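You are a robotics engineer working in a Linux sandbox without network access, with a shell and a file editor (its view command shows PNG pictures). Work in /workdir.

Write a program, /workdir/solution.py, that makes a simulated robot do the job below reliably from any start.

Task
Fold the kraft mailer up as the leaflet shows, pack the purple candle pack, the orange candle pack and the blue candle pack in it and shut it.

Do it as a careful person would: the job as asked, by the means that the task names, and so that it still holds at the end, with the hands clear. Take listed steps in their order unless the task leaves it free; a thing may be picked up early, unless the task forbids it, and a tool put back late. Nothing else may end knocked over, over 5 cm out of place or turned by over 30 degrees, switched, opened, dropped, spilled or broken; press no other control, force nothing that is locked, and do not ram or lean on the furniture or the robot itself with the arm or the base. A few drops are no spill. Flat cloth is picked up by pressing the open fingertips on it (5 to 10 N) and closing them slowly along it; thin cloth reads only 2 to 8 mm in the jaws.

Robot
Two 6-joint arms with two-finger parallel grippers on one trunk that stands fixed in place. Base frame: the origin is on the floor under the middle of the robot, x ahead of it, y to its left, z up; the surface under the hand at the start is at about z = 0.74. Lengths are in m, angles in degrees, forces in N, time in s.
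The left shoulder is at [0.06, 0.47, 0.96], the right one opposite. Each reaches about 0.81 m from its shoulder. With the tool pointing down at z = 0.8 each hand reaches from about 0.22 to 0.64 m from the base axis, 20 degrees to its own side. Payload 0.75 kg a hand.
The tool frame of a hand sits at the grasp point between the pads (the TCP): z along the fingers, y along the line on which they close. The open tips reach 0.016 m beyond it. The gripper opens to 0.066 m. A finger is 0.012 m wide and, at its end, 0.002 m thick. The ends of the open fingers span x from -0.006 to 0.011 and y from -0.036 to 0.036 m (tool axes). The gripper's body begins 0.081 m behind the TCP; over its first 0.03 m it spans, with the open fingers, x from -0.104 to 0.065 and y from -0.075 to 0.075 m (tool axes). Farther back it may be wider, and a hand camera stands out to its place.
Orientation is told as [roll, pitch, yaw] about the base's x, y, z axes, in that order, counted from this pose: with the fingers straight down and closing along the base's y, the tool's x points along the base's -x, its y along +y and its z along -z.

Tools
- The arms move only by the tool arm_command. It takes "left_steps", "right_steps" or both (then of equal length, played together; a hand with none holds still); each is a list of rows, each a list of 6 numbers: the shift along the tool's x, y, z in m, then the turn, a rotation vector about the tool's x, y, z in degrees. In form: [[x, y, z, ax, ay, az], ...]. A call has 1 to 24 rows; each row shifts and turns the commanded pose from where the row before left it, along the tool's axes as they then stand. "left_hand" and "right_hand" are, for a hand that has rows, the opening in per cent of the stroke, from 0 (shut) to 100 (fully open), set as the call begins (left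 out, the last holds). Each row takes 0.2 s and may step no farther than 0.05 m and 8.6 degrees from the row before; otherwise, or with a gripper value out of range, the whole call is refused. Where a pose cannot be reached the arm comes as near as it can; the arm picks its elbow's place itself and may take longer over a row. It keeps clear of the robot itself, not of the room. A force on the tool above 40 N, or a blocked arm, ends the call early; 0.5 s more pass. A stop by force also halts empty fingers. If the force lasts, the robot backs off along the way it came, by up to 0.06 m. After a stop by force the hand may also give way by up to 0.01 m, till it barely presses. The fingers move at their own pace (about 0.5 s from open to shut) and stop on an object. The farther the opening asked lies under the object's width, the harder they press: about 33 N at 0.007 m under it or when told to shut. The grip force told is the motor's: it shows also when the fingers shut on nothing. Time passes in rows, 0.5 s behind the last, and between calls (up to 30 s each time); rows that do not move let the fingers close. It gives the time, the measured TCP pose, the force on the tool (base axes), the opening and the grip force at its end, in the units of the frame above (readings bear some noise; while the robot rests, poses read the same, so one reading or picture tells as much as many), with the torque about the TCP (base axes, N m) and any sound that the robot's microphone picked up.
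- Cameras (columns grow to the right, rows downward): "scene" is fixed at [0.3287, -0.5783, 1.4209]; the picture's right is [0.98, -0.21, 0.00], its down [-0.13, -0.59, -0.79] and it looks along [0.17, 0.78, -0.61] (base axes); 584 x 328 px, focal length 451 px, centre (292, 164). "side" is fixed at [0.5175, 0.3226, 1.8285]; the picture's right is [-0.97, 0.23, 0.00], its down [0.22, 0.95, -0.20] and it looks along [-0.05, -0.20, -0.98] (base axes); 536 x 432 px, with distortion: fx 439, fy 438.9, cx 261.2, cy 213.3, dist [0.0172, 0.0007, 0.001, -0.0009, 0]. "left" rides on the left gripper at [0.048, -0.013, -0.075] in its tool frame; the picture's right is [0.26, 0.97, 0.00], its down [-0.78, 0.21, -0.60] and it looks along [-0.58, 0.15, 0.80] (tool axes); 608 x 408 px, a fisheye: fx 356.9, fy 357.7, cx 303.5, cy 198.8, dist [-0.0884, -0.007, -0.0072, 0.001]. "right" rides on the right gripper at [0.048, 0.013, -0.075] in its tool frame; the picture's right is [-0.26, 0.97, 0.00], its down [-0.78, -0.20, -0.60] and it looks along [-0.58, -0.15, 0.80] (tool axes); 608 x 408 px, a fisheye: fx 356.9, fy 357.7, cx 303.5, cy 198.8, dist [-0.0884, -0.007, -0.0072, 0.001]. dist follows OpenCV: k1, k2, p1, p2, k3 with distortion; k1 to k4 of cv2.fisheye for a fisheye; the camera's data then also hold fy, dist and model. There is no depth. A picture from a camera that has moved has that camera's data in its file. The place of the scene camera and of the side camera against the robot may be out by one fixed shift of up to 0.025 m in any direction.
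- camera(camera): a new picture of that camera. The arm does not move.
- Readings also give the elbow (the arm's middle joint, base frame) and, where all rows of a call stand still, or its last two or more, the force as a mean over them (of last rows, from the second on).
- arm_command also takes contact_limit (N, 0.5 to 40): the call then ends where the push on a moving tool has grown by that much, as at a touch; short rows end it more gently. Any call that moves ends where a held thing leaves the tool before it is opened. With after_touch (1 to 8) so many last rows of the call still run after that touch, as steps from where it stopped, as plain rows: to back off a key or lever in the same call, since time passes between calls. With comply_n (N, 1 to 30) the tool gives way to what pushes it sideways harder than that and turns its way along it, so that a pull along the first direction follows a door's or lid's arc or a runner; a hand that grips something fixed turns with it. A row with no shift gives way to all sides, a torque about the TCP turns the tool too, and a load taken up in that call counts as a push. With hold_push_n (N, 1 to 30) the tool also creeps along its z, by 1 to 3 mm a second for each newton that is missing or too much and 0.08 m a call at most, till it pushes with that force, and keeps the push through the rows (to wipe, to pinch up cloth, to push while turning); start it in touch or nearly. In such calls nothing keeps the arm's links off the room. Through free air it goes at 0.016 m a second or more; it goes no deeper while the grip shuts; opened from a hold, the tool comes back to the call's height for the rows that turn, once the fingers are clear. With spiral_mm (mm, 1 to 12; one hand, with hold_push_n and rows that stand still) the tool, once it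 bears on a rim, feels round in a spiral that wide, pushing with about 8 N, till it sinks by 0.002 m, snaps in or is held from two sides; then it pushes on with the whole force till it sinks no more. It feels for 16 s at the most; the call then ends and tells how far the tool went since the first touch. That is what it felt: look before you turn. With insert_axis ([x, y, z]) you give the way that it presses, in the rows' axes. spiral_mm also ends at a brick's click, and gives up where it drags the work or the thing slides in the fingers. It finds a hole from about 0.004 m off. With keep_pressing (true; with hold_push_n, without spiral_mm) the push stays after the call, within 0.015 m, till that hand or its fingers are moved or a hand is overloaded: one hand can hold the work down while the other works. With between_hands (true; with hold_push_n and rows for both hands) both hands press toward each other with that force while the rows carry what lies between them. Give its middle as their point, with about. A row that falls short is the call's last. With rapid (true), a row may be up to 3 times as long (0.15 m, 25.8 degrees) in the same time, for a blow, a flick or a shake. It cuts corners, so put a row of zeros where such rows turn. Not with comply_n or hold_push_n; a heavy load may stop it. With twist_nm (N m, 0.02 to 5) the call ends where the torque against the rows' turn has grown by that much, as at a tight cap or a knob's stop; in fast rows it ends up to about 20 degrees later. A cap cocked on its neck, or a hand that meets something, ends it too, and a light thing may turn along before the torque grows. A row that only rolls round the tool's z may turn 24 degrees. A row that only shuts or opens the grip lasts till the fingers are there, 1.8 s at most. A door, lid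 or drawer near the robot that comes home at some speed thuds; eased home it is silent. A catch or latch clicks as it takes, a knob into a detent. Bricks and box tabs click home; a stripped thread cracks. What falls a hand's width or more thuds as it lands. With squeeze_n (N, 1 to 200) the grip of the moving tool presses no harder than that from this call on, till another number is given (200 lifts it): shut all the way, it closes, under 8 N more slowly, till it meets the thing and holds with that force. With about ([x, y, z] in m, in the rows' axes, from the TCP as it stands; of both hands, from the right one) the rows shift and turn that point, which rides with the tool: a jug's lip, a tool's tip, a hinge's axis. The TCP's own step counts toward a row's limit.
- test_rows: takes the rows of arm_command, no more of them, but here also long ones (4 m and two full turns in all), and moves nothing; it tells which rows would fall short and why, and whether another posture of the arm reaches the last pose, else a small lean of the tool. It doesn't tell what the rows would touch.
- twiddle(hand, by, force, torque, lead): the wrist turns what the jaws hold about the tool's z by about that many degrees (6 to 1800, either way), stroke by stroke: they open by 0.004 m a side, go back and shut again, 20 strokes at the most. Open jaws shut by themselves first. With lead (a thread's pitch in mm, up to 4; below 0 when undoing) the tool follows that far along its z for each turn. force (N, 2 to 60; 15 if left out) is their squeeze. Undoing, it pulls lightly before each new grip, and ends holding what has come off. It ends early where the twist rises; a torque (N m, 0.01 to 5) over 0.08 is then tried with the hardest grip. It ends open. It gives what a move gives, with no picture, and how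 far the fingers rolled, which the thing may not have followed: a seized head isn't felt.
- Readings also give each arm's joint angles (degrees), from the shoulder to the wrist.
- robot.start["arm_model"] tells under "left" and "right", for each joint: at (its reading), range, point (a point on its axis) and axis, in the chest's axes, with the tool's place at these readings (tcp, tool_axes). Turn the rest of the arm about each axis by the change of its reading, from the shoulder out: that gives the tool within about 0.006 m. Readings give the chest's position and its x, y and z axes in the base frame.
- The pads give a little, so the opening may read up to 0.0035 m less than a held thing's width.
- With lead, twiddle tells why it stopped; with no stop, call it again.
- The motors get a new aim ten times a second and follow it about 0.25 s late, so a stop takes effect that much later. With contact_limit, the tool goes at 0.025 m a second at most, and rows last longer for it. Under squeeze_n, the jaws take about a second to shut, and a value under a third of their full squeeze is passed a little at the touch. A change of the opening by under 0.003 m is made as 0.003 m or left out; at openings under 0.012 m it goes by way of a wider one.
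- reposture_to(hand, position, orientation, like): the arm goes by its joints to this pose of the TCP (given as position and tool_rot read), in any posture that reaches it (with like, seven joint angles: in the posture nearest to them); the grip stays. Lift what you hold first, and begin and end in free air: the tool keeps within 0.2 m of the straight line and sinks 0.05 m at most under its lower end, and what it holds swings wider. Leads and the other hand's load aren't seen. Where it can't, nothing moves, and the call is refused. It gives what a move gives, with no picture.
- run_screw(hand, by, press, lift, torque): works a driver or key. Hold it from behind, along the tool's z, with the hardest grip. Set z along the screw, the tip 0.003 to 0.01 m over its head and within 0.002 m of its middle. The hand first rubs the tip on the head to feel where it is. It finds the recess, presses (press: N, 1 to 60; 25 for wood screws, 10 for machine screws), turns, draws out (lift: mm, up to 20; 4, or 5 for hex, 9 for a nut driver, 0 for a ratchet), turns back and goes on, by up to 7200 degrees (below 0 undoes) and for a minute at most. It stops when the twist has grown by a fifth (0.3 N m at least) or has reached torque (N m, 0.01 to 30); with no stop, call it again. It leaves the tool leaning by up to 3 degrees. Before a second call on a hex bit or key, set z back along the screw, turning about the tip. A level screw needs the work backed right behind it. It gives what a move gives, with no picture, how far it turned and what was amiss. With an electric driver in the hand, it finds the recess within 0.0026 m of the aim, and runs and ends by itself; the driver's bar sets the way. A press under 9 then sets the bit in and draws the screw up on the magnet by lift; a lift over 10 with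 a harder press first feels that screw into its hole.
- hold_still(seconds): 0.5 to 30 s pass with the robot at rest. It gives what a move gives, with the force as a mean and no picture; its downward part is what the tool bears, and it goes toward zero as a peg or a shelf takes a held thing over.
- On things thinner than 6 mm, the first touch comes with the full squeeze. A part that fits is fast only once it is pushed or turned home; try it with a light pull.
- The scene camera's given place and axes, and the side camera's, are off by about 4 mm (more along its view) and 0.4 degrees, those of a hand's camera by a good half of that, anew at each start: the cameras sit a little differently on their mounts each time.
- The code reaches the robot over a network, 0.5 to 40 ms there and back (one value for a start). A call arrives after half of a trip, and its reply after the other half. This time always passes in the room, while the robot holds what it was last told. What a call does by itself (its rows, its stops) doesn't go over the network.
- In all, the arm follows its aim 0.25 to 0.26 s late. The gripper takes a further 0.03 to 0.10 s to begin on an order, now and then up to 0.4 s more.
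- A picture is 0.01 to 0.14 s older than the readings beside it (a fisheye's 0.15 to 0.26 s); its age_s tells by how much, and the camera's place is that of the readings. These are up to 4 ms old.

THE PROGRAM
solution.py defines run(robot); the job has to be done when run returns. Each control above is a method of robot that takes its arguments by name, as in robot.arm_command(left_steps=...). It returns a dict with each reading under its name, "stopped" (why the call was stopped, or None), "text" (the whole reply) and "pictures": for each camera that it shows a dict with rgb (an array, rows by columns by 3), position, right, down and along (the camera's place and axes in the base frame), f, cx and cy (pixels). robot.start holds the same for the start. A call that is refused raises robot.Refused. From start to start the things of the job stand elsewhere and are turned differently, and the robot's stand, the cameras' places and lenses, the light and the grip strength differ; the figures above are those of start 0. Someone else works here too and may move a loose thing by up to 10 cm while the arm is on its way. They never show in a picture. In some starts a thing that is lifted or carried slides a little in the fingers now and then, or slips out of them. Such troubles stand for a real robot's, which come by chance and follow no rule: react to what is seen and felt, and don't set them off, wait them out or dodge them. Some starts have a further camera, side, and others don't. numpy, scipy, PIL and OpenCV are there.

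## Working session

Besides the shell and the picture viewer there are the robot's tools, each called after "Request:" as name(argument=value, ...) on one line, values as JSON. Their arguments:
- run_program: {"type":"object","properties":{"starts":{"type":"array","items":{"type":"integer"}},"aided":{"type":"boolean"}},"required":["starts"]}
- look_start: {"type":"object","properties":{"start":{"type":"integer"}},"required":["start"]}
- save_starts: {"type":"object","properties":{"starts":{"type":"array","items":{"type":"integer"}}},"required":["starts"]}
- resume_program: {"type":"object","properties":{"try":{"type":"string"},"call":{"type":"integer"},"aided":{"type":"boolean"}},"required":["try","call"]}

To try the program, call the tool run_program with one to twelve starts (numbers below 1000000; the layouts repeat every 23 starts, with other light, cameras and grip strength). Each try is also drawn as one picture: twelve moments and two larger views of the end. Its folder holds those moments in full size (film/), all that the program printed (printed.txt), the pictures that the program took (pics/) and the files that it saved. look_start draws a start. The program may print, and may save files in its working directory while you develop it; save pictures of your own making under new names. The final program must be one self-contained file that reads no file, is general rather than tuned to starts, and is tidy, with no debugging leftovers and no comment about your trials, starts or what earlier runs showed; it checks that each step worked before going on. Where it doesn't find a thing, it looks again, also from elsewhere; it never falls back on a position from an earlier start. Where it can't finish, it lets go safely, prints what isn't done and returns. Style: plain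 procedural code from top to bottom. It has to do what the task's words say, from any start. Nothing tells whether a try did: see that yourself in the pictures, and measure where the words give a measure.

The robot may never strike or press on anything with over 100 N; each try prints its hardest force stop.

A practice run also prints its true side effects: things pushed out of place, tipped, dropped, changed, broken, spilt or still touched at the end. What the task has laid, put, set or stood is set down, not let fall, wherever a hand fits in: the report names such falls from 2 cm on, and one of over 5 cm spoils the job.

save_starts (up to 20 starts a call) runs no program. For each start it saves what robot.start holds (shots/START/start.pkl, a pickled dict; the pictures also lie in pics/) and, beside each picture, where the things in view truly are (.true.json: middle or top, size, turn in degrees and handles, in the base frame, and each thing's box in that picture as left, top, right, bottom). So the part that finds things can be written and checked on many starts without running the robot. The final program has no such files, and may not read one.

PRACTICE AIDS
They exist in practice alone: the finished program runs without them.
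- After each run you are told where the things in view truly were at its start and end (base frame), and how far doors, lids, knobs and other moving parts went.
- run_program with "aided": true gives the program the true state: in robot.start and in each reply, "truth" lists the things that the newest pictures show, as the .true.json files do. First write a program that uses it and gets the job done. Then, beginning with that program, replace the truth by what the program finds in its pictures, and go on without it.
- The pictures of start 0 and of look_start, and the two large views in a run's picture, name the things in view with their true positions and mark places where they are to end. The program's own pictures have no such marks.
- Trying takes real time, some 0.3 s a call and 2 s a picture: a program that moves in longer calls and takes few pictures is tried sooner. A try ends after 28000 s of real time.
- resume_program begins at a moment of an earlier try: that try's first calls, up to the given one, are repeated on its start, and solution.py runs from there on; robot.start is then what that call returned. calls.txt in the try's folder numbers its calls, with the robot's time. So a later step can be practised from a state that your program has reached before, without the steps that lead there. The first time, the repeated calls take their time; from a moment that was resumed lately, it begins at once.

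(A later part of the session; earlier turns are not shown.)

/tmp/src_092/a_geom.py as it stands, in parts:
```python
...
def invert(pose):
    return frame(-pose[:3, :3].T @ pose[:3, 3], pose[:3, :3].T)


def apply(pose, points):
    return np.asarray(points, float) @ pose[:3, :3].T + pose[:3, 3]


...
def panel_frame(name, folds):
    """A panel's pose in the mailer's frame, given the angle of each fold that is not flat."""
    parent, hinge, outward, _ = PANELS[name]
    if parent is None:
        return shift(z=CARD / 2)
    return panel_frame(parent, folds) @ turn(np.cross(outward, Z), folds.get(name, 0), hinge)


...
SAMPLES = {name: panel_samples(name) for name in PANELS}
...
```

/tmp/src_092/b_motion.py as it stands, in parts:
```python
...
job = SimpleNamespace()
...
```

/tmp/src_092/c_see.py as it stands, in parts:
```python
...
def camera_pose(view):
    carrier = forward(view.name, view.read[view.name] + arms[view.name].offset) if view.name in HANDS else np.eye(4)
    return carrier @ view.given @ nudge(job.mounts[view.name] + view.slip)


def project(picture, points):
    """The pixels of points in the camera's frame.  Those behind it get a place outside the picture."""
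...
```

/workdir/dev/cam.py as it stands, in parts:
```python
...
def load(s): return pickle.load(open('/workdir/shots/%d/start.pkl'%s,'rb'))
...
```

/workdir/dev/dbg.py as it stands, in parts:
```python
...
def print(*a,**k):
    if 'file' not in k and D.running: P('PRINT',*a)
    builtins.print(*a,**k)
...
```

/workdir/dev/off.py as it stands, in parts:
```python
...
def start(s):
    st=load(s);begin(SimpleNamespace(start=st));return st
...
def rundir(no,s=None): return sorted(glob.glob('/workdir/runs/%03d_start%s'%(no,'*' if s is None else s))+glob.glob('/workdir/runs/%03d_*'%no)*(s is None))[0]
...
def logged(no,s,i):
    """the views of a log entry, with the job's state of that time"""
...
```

View /workdir/m1.png

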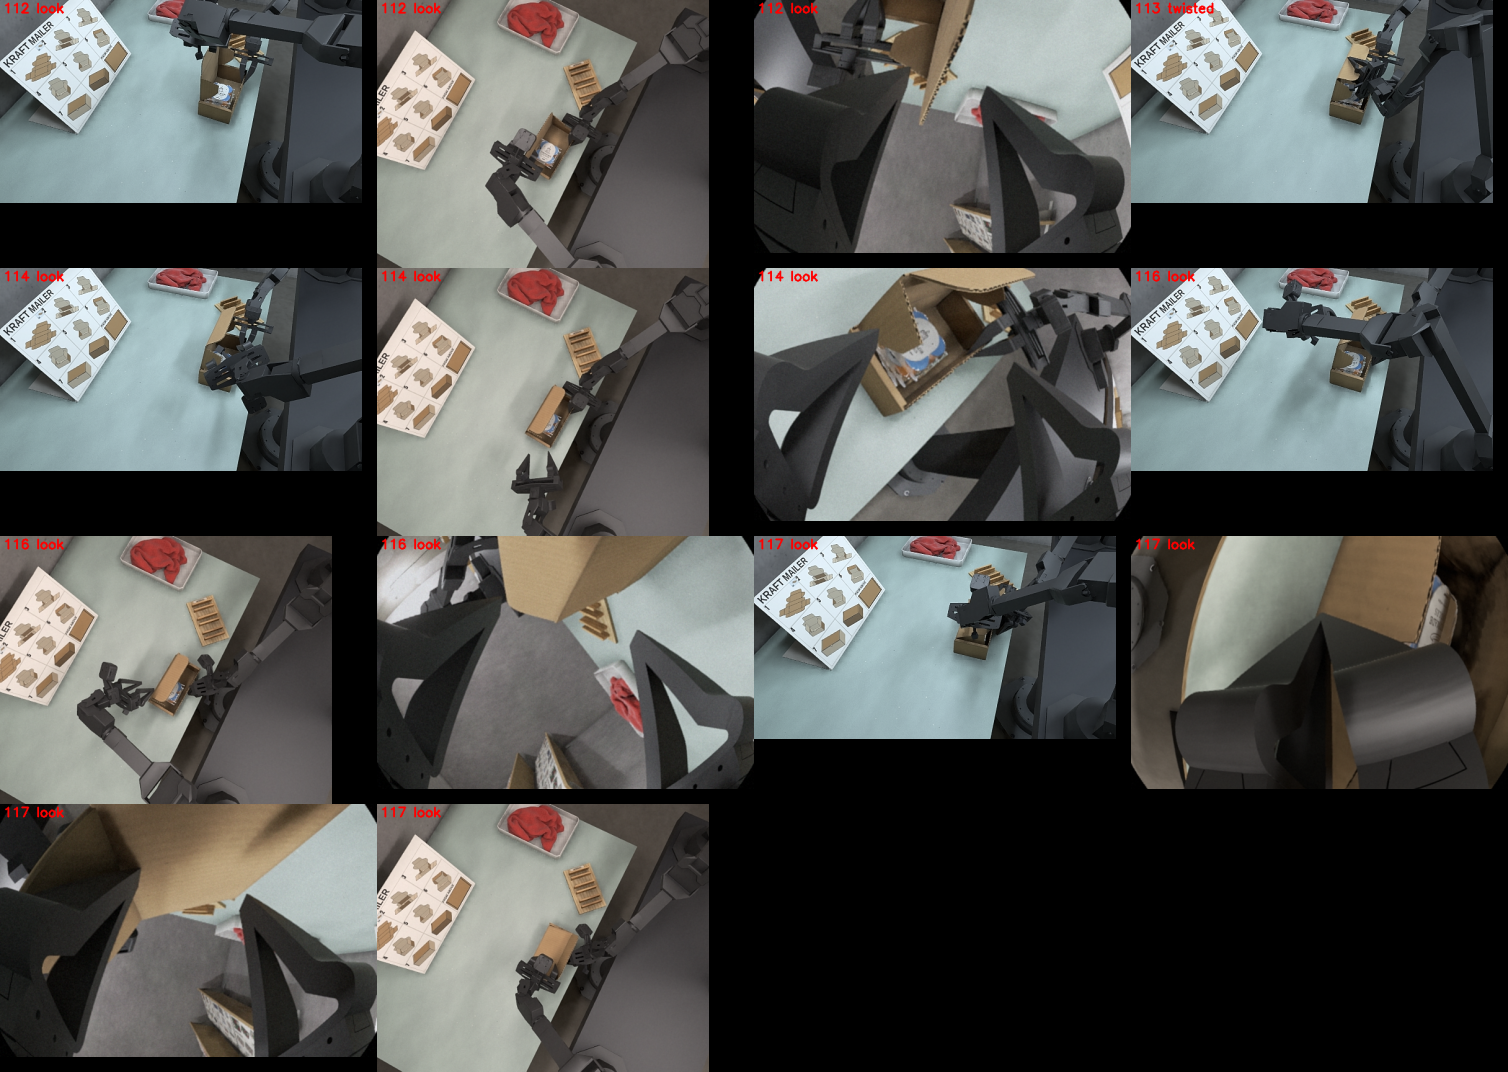

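```bash
cd /workdir; grep -h -B1 -A2 "left the tool" runs/09[12]_start*/out.txt | grep -v "^--" | cut -c1-120 | awk '/left the tool/{print "   STOP",$4,$5,$6,$7,$8,$9,$10;next}{print}' | sed -E 's/^#[0-9]+ t[0-9]+ +//; s/\[[0-9]+\] //' | awk '{printf "%s ", ($1=="STOP"? "STOP:"$2":"$6$7$8 : $1); if (NR%24==0) print ""}' | head -30; echo; grep -h "twisted l" runs/09[12]_start*/out.txt | cut -c1-90 | awk '{print $5,$6,$7,"err",$10,$11,$12}' | awk '$3>150' | tr '\n' ';'
```

```text
look STOP:arm_command:14(lefthand): STOP:arm_command:9(lefthand): STOP:arm_command:13(lefthand): twisted LOOK carried STOP:arm_command:3(lefthand): carried carried twisted STOP:arm_command:3(lefthand): LOOK MARK carried STOP:arm_command:2(lefthand): carried carried look STOP:arm_command:1(lefthand): ear ~held look STOP:arm_command:13(lefthand): 
twisted STOP:arm_command:1(lefthand): LOOK MARK carried STOP:arm_command:2(lefthand): carried LOOK carried STOP:arm_command:3(lefthand): carried carried look STOP:arm_command:11(lefthand): twisted STOP:arm_command:3(lefthand): LOOK MARK carried STOP:arm_command:3(lefthand): carried STOP:arm_command:2(lefthand): carried LOOK 
look STOP:arm_command:1(lefthand): ear ~held twisted STOP:arm_command:3(lefthand): STOP:arm_command:3(lefthand): LOOK MARK look STOP:arm_command:9(lefthand): STOP:arm_command:2(lefthand): twisted LOOK carried STOP:arm_command:3(lefthand): carried LOOK look STOP:arm_command:12(lefthand): twisted STOP:arm_command:1(lefthand): LOOK MARK 
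carried STOP:arm_command:3(lefthand): carried carried look STOP:arm_command:11(lefthand): twisted LOOK look STOP:arm_command:1(lefthand): ear ~held look STOP:arm_command:15(lefthand): STOP:reposture_to:theheldthing twisted ~twisted STOP:arm_command:1(lefthand): STOP:reposture_to:theheldthing LOOK MARK LOOK STOP:arm_command:3(lefthand): carried 
carried STOP:arm_command:3(lefthand): STOP:reposture_to:theheldthing carried LOOK look STOP:arm_command:12(lefthand): STOP:arm_command:3(lefthand): STOP:arm_command:19(lefthand): twisted ~twisted carried STOP:arm_command:3(lefthand): carried LOOK look STOP:arm_command:12(lefthand): twisted ~twisted STOP:arm_command:3(lefthand): LOOK MARK carried STOP:arm_command:3(lefthand): 
STOP:reposture_to:theheldthing carried LOOK look STOP:arm_command:1(lefthand): ear ~held look STOP:arm_command:13(lefthand): STOP:arm_command:23(lefthand): twisted ~twisted carried STOP:arm_command:3(lefthand): carried LOOK look STOP:arm_command:9(lefthand): STOP:arm_command:2(lefthand): twisted ~twisted look STOP:arm_command:1(lefthand): ear 
~held ~over STOP:arm_command:4(lefthand): STOP:arm_command:2(lefthand): shut ~shut look STOP:arm_command:11(lefthand): twisted ~twisted LOOK STOP:arm_command:3(lefthand): carried carried look STOP:arm_command:12(lefthand): STOP:arm_command:4(lefthand): STOP:arm_command:3(lefthand): STOP:arm_command:9(lefthand): STOP:arm_command:11(lefthand): twisted ~twisted look STOP:arm_command:13(lefthand): 
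STOP:arm_command:4(lefthand): STOP:arm_command:2(lefthand): STOP:arm_command:1(lefthand): STOP:reposture_to:theheldthing twisted ~twisted look STOP:arm_command:13(lefthand): STOP:reposture_to:theheldthing twisted ~twisted STOP:arm_command:3(lefthand): LOOK MARK LOOK STOP:arm_command:4(lefthand): carried STOP:arm_command:3(lefthand): carried STOP:arm_command:2(lefthand): carried LOOK ~twisted STOP:arm_command:3(lefthand): 
LOOK option gripped STOP:arm_command:4(righthand): lifted PRINT look STOP:arm_command:12(lefthand): STOP:reposture_to:theheldthing twisted ~twisted STOP:arm_command:3(lefthand): LOOK MARK look STOP:arm_command:15(lefthand): twisted ~twisted look STOP:arm_command:3(lefthand): carried carried carried STOP:arm_command:3(lefthand): 
carried carried 
-7 46 175 err 3 -3 4;-10 48 176 err -0 -2 5;-8 45 174 err 2 -2 4;-8 46 175 err 2 -3 4;-10 50 176 err 0 -1 5;-10 47 174 err 0 -2 3;-8 48 174 err 2 -2 3;-8 49 175 err 2 -3 4;-8 48 174 err 2 -3 3;-10 49 175 err -0 -2 4;-8 48 175 err 2 -2 5;-9 48 175 err 1 -2 4;-9 41 175 err 1 -2 4;-10 47 173 err 0 -1 3;-8 43 174 err 2 -2 4;-8 48 175 err 2 -2 5;-8 48 175 err 2 -3 4;5 39 174 err 15 -9 3;-8 48 177 err 2 -3 6;
```

```bash
cd /workdir; export OMP_NUM_THREADS=1; sed -n '/^# ---.*mailer/,$p' src/a_geom.py | head -70; cat dev/lid.py; grep -E "^#(117[0-9]|118[0-9]) " runs/092_start40/out.txt | cut -c1-200; for d in runs/09[12]_start*; do echo $d $(grep -B2 "MARK tuck" $d/out.txt | grep -o "li=.*" | tail -1) '|' $(grep -m1 -A1 "carried 42" $d/out.txt | grep -o "li=.*") $(grep -m1 "carried 25" $d/out.txt | cut -d' ' -f6-17); done | cut -c10-150
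```

```text
# ---------------------------------------------------------------- the mailer
# Its frame has the origin on the table under the middle of the base, x to the right and y toward the lid.
# A panel's own frame is that of the flat blank with z = 0 in the middle of the card.

CARD = 3.0
WALL_HINGE, LID_HINGE, TUCK_HINGE = 54.0, 118.7, 225.0
EAR_HINGE, WING_HINGE = 99.8, 92.0
OUTER_HINGE, TOP_HINGE, INNER_HINGE, INNER_EDGE = 103.3, 168.3, 175.3, 239.3
SIDES = {"left": -1, "right": 1}
ENDS = {"front": -1, "back": 1}


def mirrored(half):
    return half + [(-x, y) for x, y in reversed(half)]


def mailer_panels():
    """Each panel's parent, a point on its hinge, the way that it points from there, and its outline."""
    panels = {
        "base": (None, None, None, mirrored([(OUTER_HINGE, -54), (OUTER_HINGE, 54)])),
        "front": ("base", -WALL_HINGE * Y, -Y, mirrored([(3, -108.5), (9, -113), (12, -119), (99, -119), (99, -54)])),
        "back": ("base", WALL_HINGE * Y, Y, mirrored([(99, 54), (99, LID_HINGE)])),
        "lid": ("back", LID_HINGE * Y, Y, mirrored([(WING_HINGE, LID_HINGE), (WING_HINGE, TUCK_HINGE)])),
        "tuck": ("lid", TUCK_HINGE * Y, Y, mirrored([(88, TUCK_HINGE), (88, 266), (84.5, 277), (77, 283), (70, 284.5)])),
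    }
    ear = [(EAR_HINGE, 57.3), (145.5, 57.3), (149, 61), (149, 101.5), (127, 115.7), (EAR_HINGE, 117.7)]
    wing = [(92, 121), (110, 126.5), (125, 138), (137, 151), (149, 168), (149, 199.5), (92, 220.5)]
    for side, s in SIDES.items():
        for end, e in ENDS.items():
            panels[f"{side} {end} ear"] = (end, s * EAR_HINGE * X, s * X, [(s * x, e * y) for x, y in ear])
        panels[f"{side} wing"] = ("lid", s * WING_HINGE * X, s * X, [(s * x, y) for x, y in wing])
        for name, parent, near, far, wide, narrow in (
                ("outer", "base", OUTER_HINGE, TOP_HINGE, 55.3, 55.3),
                ("top", f"{side} outer", TOP_HINGE, INNER_HINGE, 53, 52),
                ("inner", f"{side} top", INNER_HINGE, INNER_EDGE, 51.6, 48)):
            outline = [(s * near, -wide), (s * far, -narrow), (s * far, narrow), (s * near, wide)]
            panels[f"{side} {name}"] = (parent, s * near * X, s * X, outline)
    return panels


PANELS = mailer_panels()


def panel_frame(name, folds):
    """A panel's pose in the mailer's frame, given the angle of each fold that is not flat."""
    parent, hinge, outward, _ = PANELS[name]
    if parent is None:
        return shift(z=CARD / 2)
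    return panel_frame(parent, folds) @ turn(np.cross(outward, Z), folds.get(name, 0), hinge)


def panel_samples(name, spacing=6.0):
    outline = np.array(PANELS[name][3], np.float32)
    xs, ys = (np.arange(low + 2, high, spacing) for low, high in zip(outline.min(0), outline.max(0)))
    points = [(x, y) for x in xs for y in ys if cv2.pointPolygonTest(outline, (float(x), float(y)), False) > 0]
    for a, b in zip(outline, np.roll(outline, -1, 0)):
        points += list(np.linspace(a, b, int(np.linalg.norm(b - a) / spacing) + 1, endpoint=False))
    return np.column_stack([points, np.zeros(len(points))])


SAMPLES = {name: panel_samples(name) for name in PANELS}


def mailer_points(folds, without=()):
    return np.vstack([FAR] + [apply(panel_frame(name, folds), SAMPLES[name]) for name in PANELS if name not in without])
import sys;sys.path.insert(0,'/workdir/dev');import off;from off import *
src=open('/workdir/dev/dry.py').read();s=int(sys.argv[2])
exec(src[src.index('class Dry'):src.index('_feel=')])
state(int(sys.argv[1]),s,'tuck');job.robot=Dry(s);off.still_there=lambda:True;D.aided=False;off.say=lambda *a:0
for e in sys.argv[3:]: exec(e)
close_lid(0)
#1174 t1683 [115] look  (398 158 -93) d(1 7 -0) E(-4 -1 0) 466 0.78 tu*=53/45 Lto*=92/86 
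#1176 t1687 stop r 1 -58 33 | err 1 -2 1 | F 15 -4 3 | gap 0.0 q [ 71 60 52 151 -38 -42
#1176 t1687   option (-22, 35, 1) card 8 arm 0
#1176 t1687   option (-22, 35, -1) card 8 arm -inf
#1176 t1687   option (-22, 45, 1) card 8 arm 13
#1176 t1687   option (-22, 45, -1) card 8 arm 6
#1176 t1687   option (-22, 25, 1) card 8 arm -inf
#1176 t1687   option (-22, 25, -1) card 8 arm -inf
#1176 t1687   option (-32, 35, 1) card 8 arm 9
#1176 t1687   option (-32, 35, -1) card 8 arm 4
#1176 t1687   option (-32, 45, 1) card 8 arm 21
#1176 t1687   option (-32, 45, -1) card 8 arm 15
#1185 t1702 [116] look  (401 158 -93) d(-0 3 0) E(-1 -1 0) 316 0.99 tu*=53/45 Lto*=92/86 
#1188 t1710 carried 25 l -34 7 133 | err -2 -1 3 | F -0 7 6 | gap 56.4 q [ -18 25 103 -54 65 98
#1189 t1711 carried 33 l -34 4 123 | err -3 1 1 | F -0 8 3 | gap 51.1 q [ -19 23 108 -57 58 106
start11 li=2/0 tu=46 1s | li=37/34 tu=120/121 1s -22 3 129 | err -0 -5 -1 | F 1 6
start15 li=2/1 tu=51 2s | li=40/39 tu=113/117 2s -23 4 129 | err -1 -5 -2 | F 2 8
start16 li=1/0 tu=46 2s | li=36/35 tu=121/122 2s -22 3 129 | err 0 -6 -1 | F 2 7
start17 |
start19 li=1/1 tu=47 1s | li=42/39 tu=118/118 1s -23 4 129 | err -1 -5 -1 | F 0 8
start20 li=2/1 tu=48 1s | li=40/37 tu=120/118 1s -23 3 129 | err -1 -6 -1 | F 2 8
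start21 li=1/1 tu=49 2s | li=39/38 tu=118/119 2s -23 4 128 | err -1 -5 -2 | F 1 6
start22 li=1/1 tu=48 1s | li=38/37 tu=118/117 1s -22 4 129 | err -0 -4 -2 | F 1 8
start7 li=2/1 tu=58/50 1s | li=43/40 tu=112/116 1s -23 4 129 | err -1 -5 -1 | F 1 7
start23 li=1/0 tu=47 Lto*=92/86 1s | li=35/34 tu=118/119 Lto*=92/86 1s -21 3 128 | err 1 -6 -2 | F 1 8
start24 li=2/1 tu=47 1s | li=42/39 tu=112/115 1s -24 5 129 | err -2 -4 -1 | F 0 7
start25 li=2/1 tu=47/49 2s | li=37/36 tu=120/120 2s -22 3 128 | err -0 -5 -2 | F 1 7
start26 li=3/2 tu=48 Lwi*=90/96 1s | li=41/36 tu=113/120 1s -23 4 129 | err -1 -5 -1 | F 1 7
start27 li=4/2 tu=52 1s | li=44/35 tu=112/119 1s -23 5 130 | err -1 -3 0 | F 0 8
start28 li=2/1 tu=52 1s | li=41/35 tu=113/116 1s -23 4 129 | err -1 -5 -1 | F 1 7
start29 li=2/2 tu=49 1s | li=44/40 tu=112/114 1s -23 4 128 | err -1 -5 -3 | F 0 7
start31 li=2/1 tu=47 1s | li=41/41 tu=116/114 1s -23 3 128 | err -1 -6 -2 | F 0 6
start32 li=1/1 tu=47 2s | li=29/28 tu=118/128 2s -23 4 129 | err -1 -5 -1 | F 0 7
start37 |
start40 li=3/7 tu=53 Lto*=92/86 2s | li=60/61 tu=120/-39 Lto*=92/86 2s -34 7 133 | err -2 -1 3 | F -0 7
start41 li=2/2 tu=48 Lwi*=90/96 1s | li=42/42 tu=114/115 1s -22 5 131 | err -0 -4 1 | F 0 8
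```

```bash
cd /workdir; export OMP_NUM_THREADS=1; ls runs/092_start40/film; sed -n '1177,1196p' runs/092_start40/calls.txt | tr '\n' ';'; cat > /tmp/t3.py <<'E'
import sys;sys.path.insert(0,'/workdir/dev');import off;from off import *
start(17);ims=[]
for s,r in ((40,92),(41,92)):
    L=pickle.load(open(rundir(r,s)+'/log.pkl','rb'))['log']
    i=116 if s==40 else int([l for l in open(rundir(r,s)+'/out.txt').read().split('carried 25')[0].split('\n') if '] look' in l][-1].split('[')[1].split(']')[0])
    views,e=logged(r,s,i)
    for v in views:
        if v.name in('left','scene'):
            im=v.picture['rgb'].copy()
            pts=apply(job.box,np.vstack([apply(panel_frame(n,job.folds),SAMPLES[n]) for n in ('tuck',)]))
            uv=project(v.picture,apply(invert(camera_pose(v)),pts))
            for u in uv: cv2.circle(im,tuple(u.astype(int).tolist()),1,(0,0,255),-1)
            if v.name=='scene':
                c=np.clip(uv.mean(0)-(101,50),0,(im.shape[1]-203,im.shape[0]-136)).astype(int);im=cv2.resize(v.picture['rgb'][c[1]:c[1]+136,c[0]:c[0]+203],None,fx=3,fy=3,interpolation=cv2.INTER_CUBIC)[:,:608]
            ims.append(im)
    print({k:round(v) for k,v in job.folds.items() if k in('back','lid','tuck')})
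cv2.imwrite('/workdir/m1.png',np.vstack([np.hstack(ims[:2]),np.hstack(ims[2:])])[...,::-1])
E
python3 /tmp/t3.py
```

```text
00_0s.png
01_722s.png
02_1011s.png
03_1280s.png
04_1384s.png
05_1520s.png
06_1574s.png
07_1683s.png
08_1726s.png
09_1791s.png
10_1819s.png
11_1835s.png
1177 1692.3 s arm_command;1178 1693.7 s reposture_to;1179 1699.1 s arm_command;1180 1700.2 s arm_command;1181 1701.0 s reposture_to;1182 1702.0 s hold_still;1183 1702.0 s camera;1184 1702.1 s camera;1185 1702.1 s camera;1186 1706.2 s arm_command;1187 1707.7 s arm_command;1188 1709.7 s arm_command;1189 1711.2 s arm_command;1190 1712.6 s arm_command;1191 1713.6 s hold_still;1192 1713.6 s camera;1193 1713.7 s camera;1194 1713.7 s camera;1195 1713.7 s camera;1196 1716.6 s arm_command;{'back': 88, 'lid': 3, 'tuck': 53}
{'back': 88, 'lid': 2, 'tuck': 48}
```

View /workdir/m1.png

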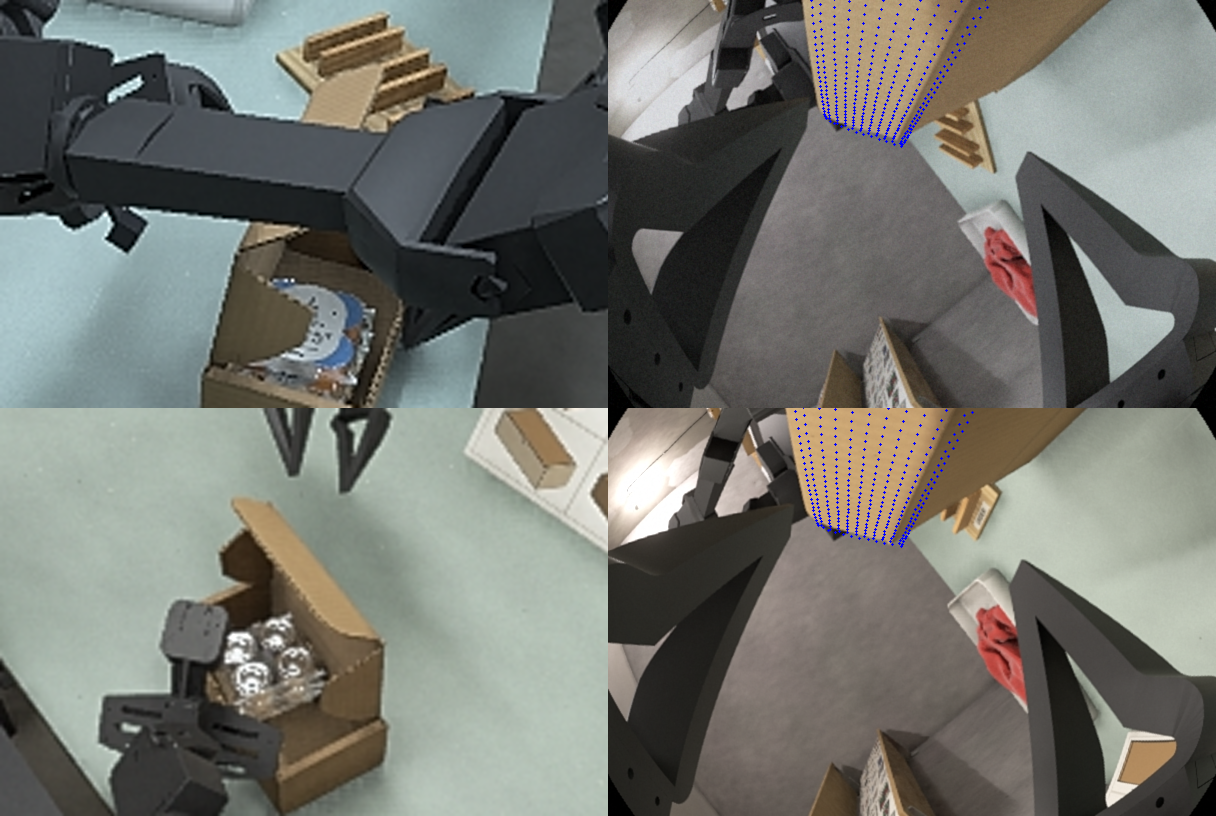

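```bash
cd /workdir; export OMP_NUM_THREADS=1; cat > /tmp/t3.py <<'E'
import sys;sys.path.insert(0,'/workdir/dev');import off;from off import *
start(17);ims=[]
for s,r in ((40,92),(41,92)):
    i=117 if s==40 else int([l for l in open(rundir(r,s)+'/out.txt').read().split('carried 49')[0].split('\n') if '] LOOK' in l][-1].split('[')[1].split(']')[0])
    views,e=logged(r,s,i)
    for v in views:
        if v.name in('left','scene'):
            im=v.picture['rgb'].copy()
            pts=apply(job.box,np.vstack([apply(panel_frame(n,job.folds),SAMPLES[n]) for n in ('lid',)]))
            uv=project(v.picture,apply(invert(camera_pose(v)),pts))
            if v.name=='scene':
                c=np.clip(uv.mean(0)-(101,70),0,(im.shape[1]-203,im.shape[0]-136)).astype(int);im=cv2.resize(v.picture['rgb'][c[1]:c[1]+136,c[0]:c[0]+203],None,fx=3,fy=3,interpolation=cv2.INTER_CUBIC)[:,:608]
            ims.append(im)
cv2.imwrite('/workdir/m1.png',np.vstack([np.hstack(ims[:2]),np.hstack(ims[2:])])[...,::-1])
E
python3 /tmp/t3.py
```

```text
(no output)
```

View /workdir/m1.png

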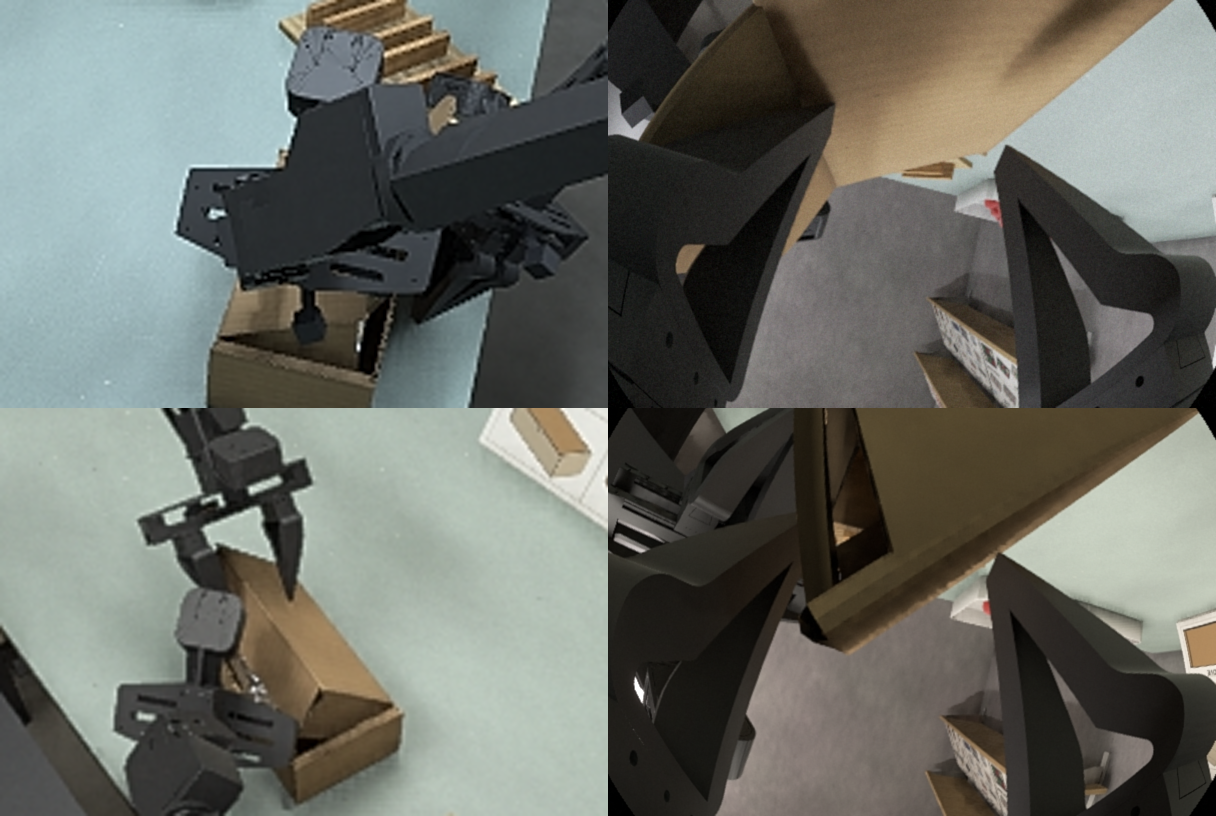

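View /workdir/runs/092_start40/film/08_1726s.png

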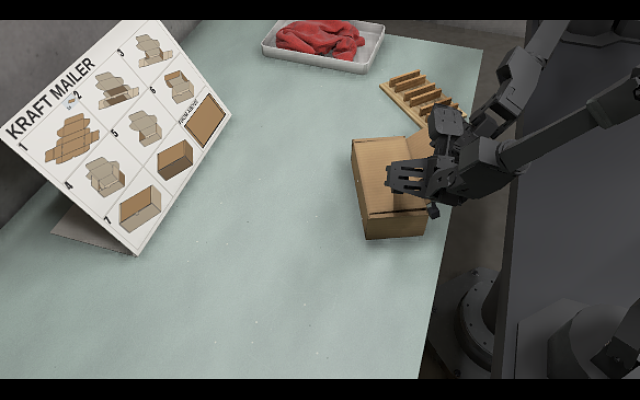

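```bash
cd /workdir; export OMP_NUM_THREADS=1; grep -n "def survey" -A14 dev/dbg.py dev/off.py dev/dry.py | cut -c1-220; sed -i 's/job.robot=Dry(s)/job.robot=Dry(s%23)/' dev/sv.py dev/lid.py; for b in 92 110 120; do echo "== $b"; python3 dev/sv.py 92 40 wing2 "S(bend_flap,'tuck',$b,product((-55,-30,-10),(15,25,35,45,55),(1,-1)))" 2>&1 | grep -v "inf" | cut -c1-110; done
```

```text
dev/dbg.py:140:def survey(hand,options,plan,least=0):
dev/dbg.py-141-    for o in options:
dev/dbg.py-142-        st=plan(*o);print(o,why(st),'arm %.0f'%best_posture(hand,[in_room(a.pose) for a in st],(False,))[0])
dev/dbg.py-143-    raise Trouble('surveyed')
dev/dbg.py-144-def variant(options):
dev/dbg.py-145-    try: k=int(open('/workdir/dev/variant.txt').read())
dev/dbg.py-146-    except Exception: k=0
dev/dbg.py-147-    open('/workdir/dev/variant.txt','w').write(str(k+1));P('variant',options[k%len(options)]);return options[k%len(options)]
dev/dbg.py-148-def arm_why(hand,poses):
dev/dbg.py-149-    theirs=cKDTree(arm_points(other(hand),arms[other(hand)].goal,gap_of(other(hand))));out=[]
dev/dbg.py-150-    if not postures(hand,poses[0]): return 'far0'
dev/dbg.py-151-    for q in postures(hand,poses[0]):
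dev/dbg.py-152-        rows=[]
dev/dbg.py-153-        for i,p in enumerate(poses):
dev/dbg.py-154-            path=trace(hand,q,[p],40)
--
dev/dbg.py:161:def survey(hand,options,plan,least=0):
dev/dbg.py-162-    for o in options:
dev/dbg.py-163-        st=plan(*o);print(o,why(st),'| arm',arm_why(hand,[in_room(a.pose) for a in st]))
dev/dbg.py-164-    raise Trouble('surveyed')
dev/dbg.py-165-def true_packs(cam='side'):
dev/dbg.py-166-    if not D.aided: return
dev/dbg.py-167-    tr=job.robot.camera(camera=cam).get('truth') or []
dev/dbg.py-168-    ps=[t for t in tr if t['name']=='candle pack']
dev/dbg.py-169-    box=told([tr])[0];box=job.box if box is None else box
dev/dbg.py-170-    P('   packs',*['(%.0f %.0f %.0f y%.0f t%.0f)'%(*apply(invert(box),1000*np.array(t['centre'])),wrap(t['yaw']-yaw_of(box)),t['tilt']) for t in ps if t['tilt']<80 or np.hypot(*apply(invert(box),1000*np.ar
dev/dbg.py-171-    return ps
dev/dbg.py-172-class Scored(Exception): pass
dev/dbg.py-173-def score_of(f,*a):
dev/dbg.py-174-    global choose
dev/dbg.py-175-    keep=choose
== 92
(-55, 15, 1) -5 stage 7 left wing | arm -92 q6=-263@7 / -166 q4=335@7
(-55, 15, -1) -3 stage 7 left wing | arm 1 other@6 / -165 q4=334@7
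(-55, 25, 1) -4 stage 7 left wing | arm -20 q4=-189@8 / -104 q6=275@7
(-55, 25, -1) -3 stage 7 left wing | arm -104 q6=275@7 / -1 straight@5
(-55, 35, 1) -4 stage 7 left wing | arm -0 q4=-169@7 / -102 q6=273@7
(-55, 35, -1) -4 stage 7 left wing | arm -102 q6=273@7 / 17 q5=-88@7
(-55, 45, 1) -5 stage 7 left wing | arm 17 q4=-152@7 / -99 q6=270@7
(-55, 45, -1) -5 stage 7 left wing | arm -100 q6=271@7 / 19 q5=-86@7
(-55, 55, 1) -5 stage 7 left wing | arm 34 q4=-135@7 / -95 q6=266@7
(-55, 55, -1) -5 stage 7 left wing | arm -95 q6=266@7 / 21 q5=-84@7
(-30, 15, 1) 8 stage 7 left wing | arm -91 q6=-262@7 / -162 q4=331@7
(-30, 15, -1) 12 stage 7 front | arm -14 other@6 / -161 q4=330@7
(-30, 25, 1) -2 stage 7 left wing | arm -35 q4=-204@11 / -105 q6=276@7
(-30, 25, -1) 5 stage 7 left wing | arm -109 q6=280@11 / -8 straight@5
(-30, 35, 1) -4 stage 7 left wing | arm -5 q4=-174@7 / -103 q6=274@7
(-30, 35, -1) -4 stage 7 left wing | arm -103 q6=274@7 / 19 q5=-86@7
(-30, 45, 1) -5 stage 7 left wing | arm 13 q4=-156@7 / -100 q6=271@7
(-30, 45, -1) -5 stage 7 left wing | arm -100 q6=271@7 / 21 q5=-84@7
(-30, 55, 1) -5 stage 7 left wing | arm 29 q4=-140@7 / -95 q6=266@7
(-30, 55, -1) -5 stage 7 left wing | arm -95 q6=266@7 / 23 q5=-82@7
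(-10, 15, 1) 12 stage 7 front | arm -89 q6=-260@7 / -159 q4=328@7
(-10, 15, -1) 12 stage 7 front | arm -9 other@6 / -158 q4=327@7
(-10, 25, 1) 12 stage 7 front | arm -0 straight@5 / -0 straight@5
(-10, 25, -1) 9 stage 7 left wing | arm -8 straight@5 / -175 q4=344@7
(-10, 35, 1) -0 stage 7 left wing | arm -9 q4=-178@8 / -103 q6=274@7
(-10, 35, -1) 2 stage 7 left wing | arm -103 q6=274@7 / 13 other@6
(-10, 45, 1) -5 stage 7 left wing | arm 9 q4=-160@7 / -100 q6=271@7
(-10, 45, -1) -2 stage 7 left wing | arm -100 q6=271@7 / 23 q5=-82@7
(-10, 55, 1) -5 stage 7 left wing | arm 26 q4=-143@7 / -95 q6=266@7
(-10, 55, -1) -5 stage 7 left wing | arm -96 q6=267@7 / 24 q5=-81@7
== 110
(-55, 15, 1) -10 stage 7 left inner | arm -92 q6=-263@8 / -170 q4=339@7
(-55, 15, -1) -5 stage 7 left inner | arm 1 other@10 / -170 q4=339@7
(-55, 25, 1) -12 stage 7 left inner | arm -20 q4=-189@11 / -111 q6=282@7
(-55, 25, -1) -12 stage 7 left inner | arm -111 q6=282@7 / -6 q5=-111@7
(-55, 35, 1) -6 stage 7 left top | arm -0 q4=-169@6 / -114 q6=285@7
(-55, 35, -1) -9 stage 7 left top | arm -114 q6=285@7 / -3 q5=-108@7
(-55, 45, 1) -5 stage 8 left wing | arm 17 q4=-152@8 / -114 q6=285@7
(-55, 45, -1) -5 stage 7 left wing | arm -115 q6=286@7 / 2 q5=-103@7
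(-55, 55, 1) -5 stage 8 left wing | arm 29 q2=41@7 / -112 q6=283@7
(-55, 55, -1) -5 stage 8 left wing | arm -112 q6=283@7 / 8 q5=-97@7
(-30, 15, 1) -1 stage 7 front | arm -91 q6=-262@8 / -167 q4=336@7
(-30, 15, -1) -1 stage 7 front | arm -14 other@10 / -166 q4=335@7
(-30, 25, 1) -4 stage 7 left inner | arm -31 q4=-200@11 / -112 q6=283@7
(-30, 25, -1) -1 stage 7 front | arm -112 q6=283@7 / -8 straight@4
(-30, 35, 1) -7 stage 7 left top | arm -5 q4=-174@6 / -114 q6=285@7
(-30, 35, -1) -7 stage 7 left top | arm -114 q6=285@7 / -1 q5=-106@7
(-30, 45, 1) -6 stage 7 left outer | arm 13 q4=-156@8 / -114 q6=285@7
(-30, 45, -1) -7 stage 7 left top | arm -115 q6=286@7 / 4 q5=-101@7
(-30, 55, 1) -5 stage 8 left wing | arm 28 q2=42@7 / -112 q6=283@7
(-30, 55, -1) -5 stage 8 left wing | arm -113 q6=284@7 / 10 q5=-95@7
(-10, 15, 1) -1 stage 7 front | arm -89 q6=-260@7 / -165 q4=334@7
(-10, 15, -1) -1 stage 7 front | arm -13 other@7 / -164 q4=333@7
(-10, 25, 1) -1 stage 7 front | arm -98 q6=-269@5 / -181 q4=350@7
(-10, 25, -1) -4 stage 7 left wing | arm -8 other@7 / -180 q4=349@7
(-10, 35, 1) -2 stage 7 left inner | arm -9 q4=-178@6 / -114 q6=285@7
(-10, 35, -1) -8 stage 7 left wing | arm -114 q6=285@7 / 1 q5=-104@7
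(-10, 45, 1) -11 stage 7 left wing | arm 9 q4=-160@8 / -114 q6=285@7
(-10, 45, -1) -10 stage 7 left wing | arm -115 q6=286@7 / 6 q5=-99@7
(-10, 55, 1) -10 stage 7 left wing | arm 26 q4=-143@7 / -112 q6=283@7
(-10, 55, -1) -11 stage 7 left wing | arm -113 q6=284@7 / 11 q5=-94@7
== 120
(-55, 15, 1) -16 stage 7 left top | arm -92 q6=-263@9 / -174 q4=343@7
(-55, 15, -1) -15 stage 7 left inner | arm -6 table@7 / -174 q4=343@7
(-55, 25, 1) -14 stage 7 left inner | arm -22 q4=-191@11 / -116 q6=287@7
(-55, 25, -1) -16 stage 7 left top | arm -116 q6=287@7 / -15 q5=-120@7
(-55, 35, 1) -8 stage 7 left outer | arm -0 q4=-169@6 / -121 q6=292@7
(-55, 35, -1) -12 stage 7 left outer | arm -121 q6=292@7 / -11 q5=-116@7
(-55, 45, 1) -5 stage 6 left wing | arm 17 q5=109@7 / -122 q6=293@7
(-55, 45, -1) -6 stage 7 front | arm -123 q6=294@7 / -4 q5=-109@7
(-55, 55, 1) -5 stage 7 left wing | arm 24 q5=102@7 / -121 q6=292@7
(-55, 55, -1) -6 stage 7 front | arm -121 q6=292@7 / 3 q5=-102@7
(-30, 15, 1) -7 stage 7 front | arm -91 q6=-262@6 / -171 q4=340@7
(-30, 15, -1) -10 stage 7 front | arm -17 other@7 / -171 q4=340@7
(-30, 25, 1) -12 stage 7 left top | arm -30 q4=-199@11 / -117 q6=288@7
(-30, 25, -1) -12 stage 7 left top | arm -117 q6=288@7 / -12 q5=-117@7
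(-30, 35, 1) -13 stage 7 left top | arm -5 q4=-174@9 / -120 q6=291@7
(-30, 35, -1) -12 stage 7 left top | arm -120 q6=291@7 / -9 q5=-114@7
(-30, 45, 1) -11 stage 7 left top | arm 13 q4=-156@9 / -122 q6=293@7
(-30, 45, -1) -13 stage 7 left top | arm -122 q6=293@7 / -3 q5=-108@7
(-30, 55, 1) -5 stage 7 left wing | arm 24 q2=46@7 / -121 q6=292@7
(-30, 55, -1) -6 stage 7 front | arm -121 q6=292@7 / 4 q5=-101@7
(-10, 15, 1) -7 stage 7 front | arm -89 q6=-260@6 / -169 q4=338@7
(-10, 15, -1) -10 stage 7 front | arm -17 other@7 / -169 q4=338@7
(-10, 25, 1) -14 stage 7 front | arm -98 q6=-269@5 / -185 q4=354@7
(-10, 25, -1) -12 stage 7 front | arm -15 other@7 / -185 q4=354@7
(-10, 35, 1) -17 stage 7 left outer | arm -9 q4=-178@9 / -120 q6=291@7
(-10, 35, -1) -18 stage 7 left outer | arm -120 q6=291@7 / -7 q5=-112@7
(-10, 45, 1) -14 stage 7 left wing | arm 9 q4=-160@9 / -122 q6=293@7
(-10, 45, -1) -12 stage 7 left wing | arm -122 q6=293@7 / -2 q5=-107@7
(-10, 55, 1) -12 stage 7 left wing | arm 24 q2=46@7 / -121 q6=292@7
(-10, 55, -1) -14 stage 7 left wing | arm -121 q6=292@7 / 5 q5=-100@7
```

```bash
cd /workdir; for d in runs/09[012]_start*; do echo ${d:5} $(sed -n '/MARK tuck/,/carried 25/p' $d/out.txt | sed -n '/stop r/,$p' | grep option | sed -E 's/.*option //; s/card //; s/arm //; s/, /,/g' | grep -v inf | tr '\n' ';') ; done | cut -c1-170; grep -E "^#118[6-9]|^#1190" runs/092_start40/out.txt | cut -c1-170;  grep -m3 "carried" runs/092_start41/out.txt | cut -c1-170
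```

```text
090_start0 (-22,35,1) 8 1;(-22,35,-1) 8 8;(-22,45,1) 8 19;(-22,45,-1) 8 19;(-8,50,-45,270) -2 8;(-8,56,-45,270) 5 9;(8,50,-45,270) 5 11;(8,56,-45,270) 5 11;(20,56,-45,270
090_start2 (-22,35,1) 8 1;(-22,35,-1) 8 8;(-22,45,1) 8 20;(-22,45,-1) 8 19;(-8,50,-45,270) -5 9;(-8,50,-45,0) -4 9;(-8,56,-45,270) 6 9;(-22,35,1) 8 8;(-22,35,-1) 8 22;
090_start3 (-22,35,1) 8 2;(-22,35,-1) 8 7;(-22,45,1) 8 20;(-22,45,-1) 8 21;(-8,50,-45,270) -1 8;(-8,44,-45,270) -1 7;(-8,56,-45,270) 3 3;(8,44,-45,270) -0 10;(8,56,-45,27
090_start7
091_start11 (-22,45,1) 8 9;(-22,45,-1) 8 18;
091_start15 (-22,45,1) 8 9;(-22,45,-1) 8 18;
091_start16 (-22,35,-1) 8 3;(-22,45,1) 8 9;(-22,45,-1) 8 18;
091_start17
091_start19 (-22,45,1) 8 9;(-22,45,-1) 8 18;
091_start20 (-22,45,1) 8 9;(-22,45,-1) 8 18;
091_start21 (-22,45,1) 8 9;(-22,45,-1) 8 18;
091_start22 (-22,45,1) 8 9;(-22,45,-1) 8 18;
091_start7 (-22,45,1) 8 9;(-22,45,-1) 8 18;
092_start23 (-22,35,-1) 8 4;(-22,45,1) 8 9;(-22,45,-1) 8 18;
092_start24 (-22,45,1) 8 9;(-22,45,-1) 8 18;
092_start25 (-22,45,1) 8 9;(-22,45,-1) 8 18;
092_start26 (-22,45,1) 8 9;(-22,45,-1) 8 18;
092_start27 (-22,45,1) 8 9;(-22,45,-1) 8 18;
092_start28 (-22,45,1) 8 9;(-22,45,-1) 8 18;
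092_start29 (-22,35,-1) 8 3;(-22,45,1) 8 9;(-22,45,-1) 8 18;
092_start31 (-22,45,1) 8 9;(-22,45,-1) 8 18;
092_start32 (-22,45,1) 8 9;(-22,45,-1) 8 18;
092_start37
092_start40 (-22,35,1) 8 0;(-22,45,1) 8 13;(-22,45,-1) 8 6;(-32,35,1) 8 9;(-32,35,-1) 8 4;(-32,45,1) 8 21;(-32,45,-1) 8 15;
092_start41 (-22,45,1) 8 9;(-22,45,-1) 8 18;
#1188 t1710 carried 25 l -34 7 133 | err -2 -1 3 | F -0 7 6 | gap 56.4 q [ -18 25 103 -54 65 98
#1189 t1711 carried 33 l -34 4 123 | err -3 1 1 | F -0 8 3 | gap 51.1 q [ -19 23 108 -57 58 106
#1190 t1713 carried 42 l -34 -2 116 | err -5 3 2 | F 0 9 4 | gap 50.8 q [ -20 20 114 -61 51 114
#1007 t1572 carried 25 l -22 5 131 | err -0 -4 1 | F 0 8 4 | gap 54.2 q [ -20 26 101 -53 66 98
#1008 t1574 carried 33 l -22 0 124 | err -1 -4 1 | F 0 7 4 | gap 49.9 q [ -21 23 107 -56 59 106
#1009 t1575 carried 42 l -22 -5 116 | err -0 -3 2 | F 0 4 5 | gap 50.2 q [ -21 21 112 -60 53 114
```

```bash
cd /workdir; for d in runs/092_start{23,24,40,41}; do echo ${d:5} $(sed -n '/MARK tuck/,/stop r/p' $d/out.txt | grep -E "option|stop r" | sed -E 's/.*option //; s/card //; s/arm //; s/, /,/g' | grep -v inf | tr '\n' ';') ; done | cut -c1-420; cat > /tmp/t4.py <<'E'
import sys;sys.path.insert(0,'/workdir/dev');import off;from off import *
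start(17)
for s,i in ((40,116),(41,None)):
    r=92
    i=i or int([l for l in open(rundir(r,s)+'/out.txt').read().split('carried 25')[0].split('\n') if '] look' in l][-1].split('[')[1].split(']')[0])
    views,e=logged(r,s,i);print(e.keys(), views[0].__dict__.keys())
E
OMP_NUM_THREADS=1 python3 /tmp/t4.py; sed -n '/^def hand_/,/^$/p' src/a_geom.py; grep -n "HAND_BOXES\|HAND_PARTS" -A8 src/a_geom.py | head -30
```

```text
092_start23 (0,50,-35,270) -4 5;(0,50,-35,0) 2 5;(0,44,-45,0) 2 3;(0,38,-45,0) 1 9;(8,50,-35,0) 2 4;(8,44,-45,270) 3 8;#1111 t1680 stop r 7 -59 33 | err -1 -3 1 | F 13 -3 4 | gap 0.0 q [ 73 58 59 135 -32 -115;
092_start24 (0,50,-35,270) -4 10;(0,50,-35,0) 2 14;(0,44,-45,0) 2 3;(8,50,-35,0) 2 13;(8,44,-45,270) 3 10;#1074 t1616 stop r 6 -59 33 | err -2 -3 1 | F 13 -4 4 | gap 0.0 q [ 72 58 59 136 -30 -117;
092_start40 (0,50,-35,270) -4 1;(0,50,-35,0) 2 1;(0,44,-35,0) -2 5;(0,44,-45,270) 0 3;(0,44,-45,0) 2 1;(0,38,-45,0) 1 5;(8,50,-35,0) 2 1;(8,44,-45,270) 3 2;(8,44,-45,0) 3 1;(8,38,-45,0) 1 5;#1176 t1687 stop r 1 -58 33 | err 1 -2 1 | F 15 -4 3 | gap 0.0 q [ 71 60 52 151 -38 -42;
092_start41 (0,50,-35,270) -4 5;(0,50,-35,0) 2 5;(0,44,-45,0) 2 3;(0,38,-45,0) 1 7;(8,50,-35,0) 2 4;(8,44,-45,270) 3 8;#993 t1550 stop r 7 -58 35 | err -1 -2 3 | F 7 -2 4 | gap 0.0 q [ 72 58 59 135 -32 -116;
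dict_keys(['tag', 'views', 'off', 'mounts', 'box', 'folds', 'doubts', 'box2', 'folds2']) dict_keys(['name', 'call', 'picture', 'given', 'read', 'gaps', 'truth', 'slip', 'brown', 'light'])
dict_keys(['tag', 'views', 'off', 'mounts', 'box', 'folds', 'doubts', 'box2', 'folds2']) dict_keys(['name', 'call', 'picture', 'given', 'read', 'gaps', 'truth', 'slip', 'brown', 'light'])
def hand_blocks():
    """The hand as boxes (lowest corner, highest corner), and the finger that each moves with."""
    blocks = [((-24, -76, -120), (18, 76, -90), 0), ((-37, -45, -153), (23, 45, -118), 0),
              ((-108, -23, -158), (-57, 23, -106), 0), ((-62, -25, -158), (-22, 25, -122), 0),
              ((15, -28, -118), (64, 28, -88), 0), ((-27, -35, -243), (23, 35, -153), 0)]
    for finger in (1, -1):
        for back in range(10, 100, 10):
            flare = min(68, back - 3)
            near, far = sorted([finger * 0.09 * (back - 10), finger * (2 + 0.37 * flare)])
            blocks.append(((-5 - 0.42 * flare, near, -back), (5 + 0.28 * flare, far, 10 - back), finger))
    return [np.array(column, float) for column in zip(*blocks)]

def hand_clearance(pose, gap, points, skip=0):
    """The least distance from the hand to some points; below 0 where they are inside it."""
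    low, high = blocks_at(gap, skip)
    local = apply(invert(pose), points)[:, None]
    outside = np.maximum(low - local, local - high)
    return (np.linalg.norm(np.maximum(outside, 0), axis=2) + np.minimum(outside.max(2), 0)).min()

def hand_corners(pose, gap, skip=0):
    low, high = blocks_at(gap, skip)
    return apply(pose, (low[:, None] + CORNERS * (high - low)[:, None]).reshape(-1, 3))
```

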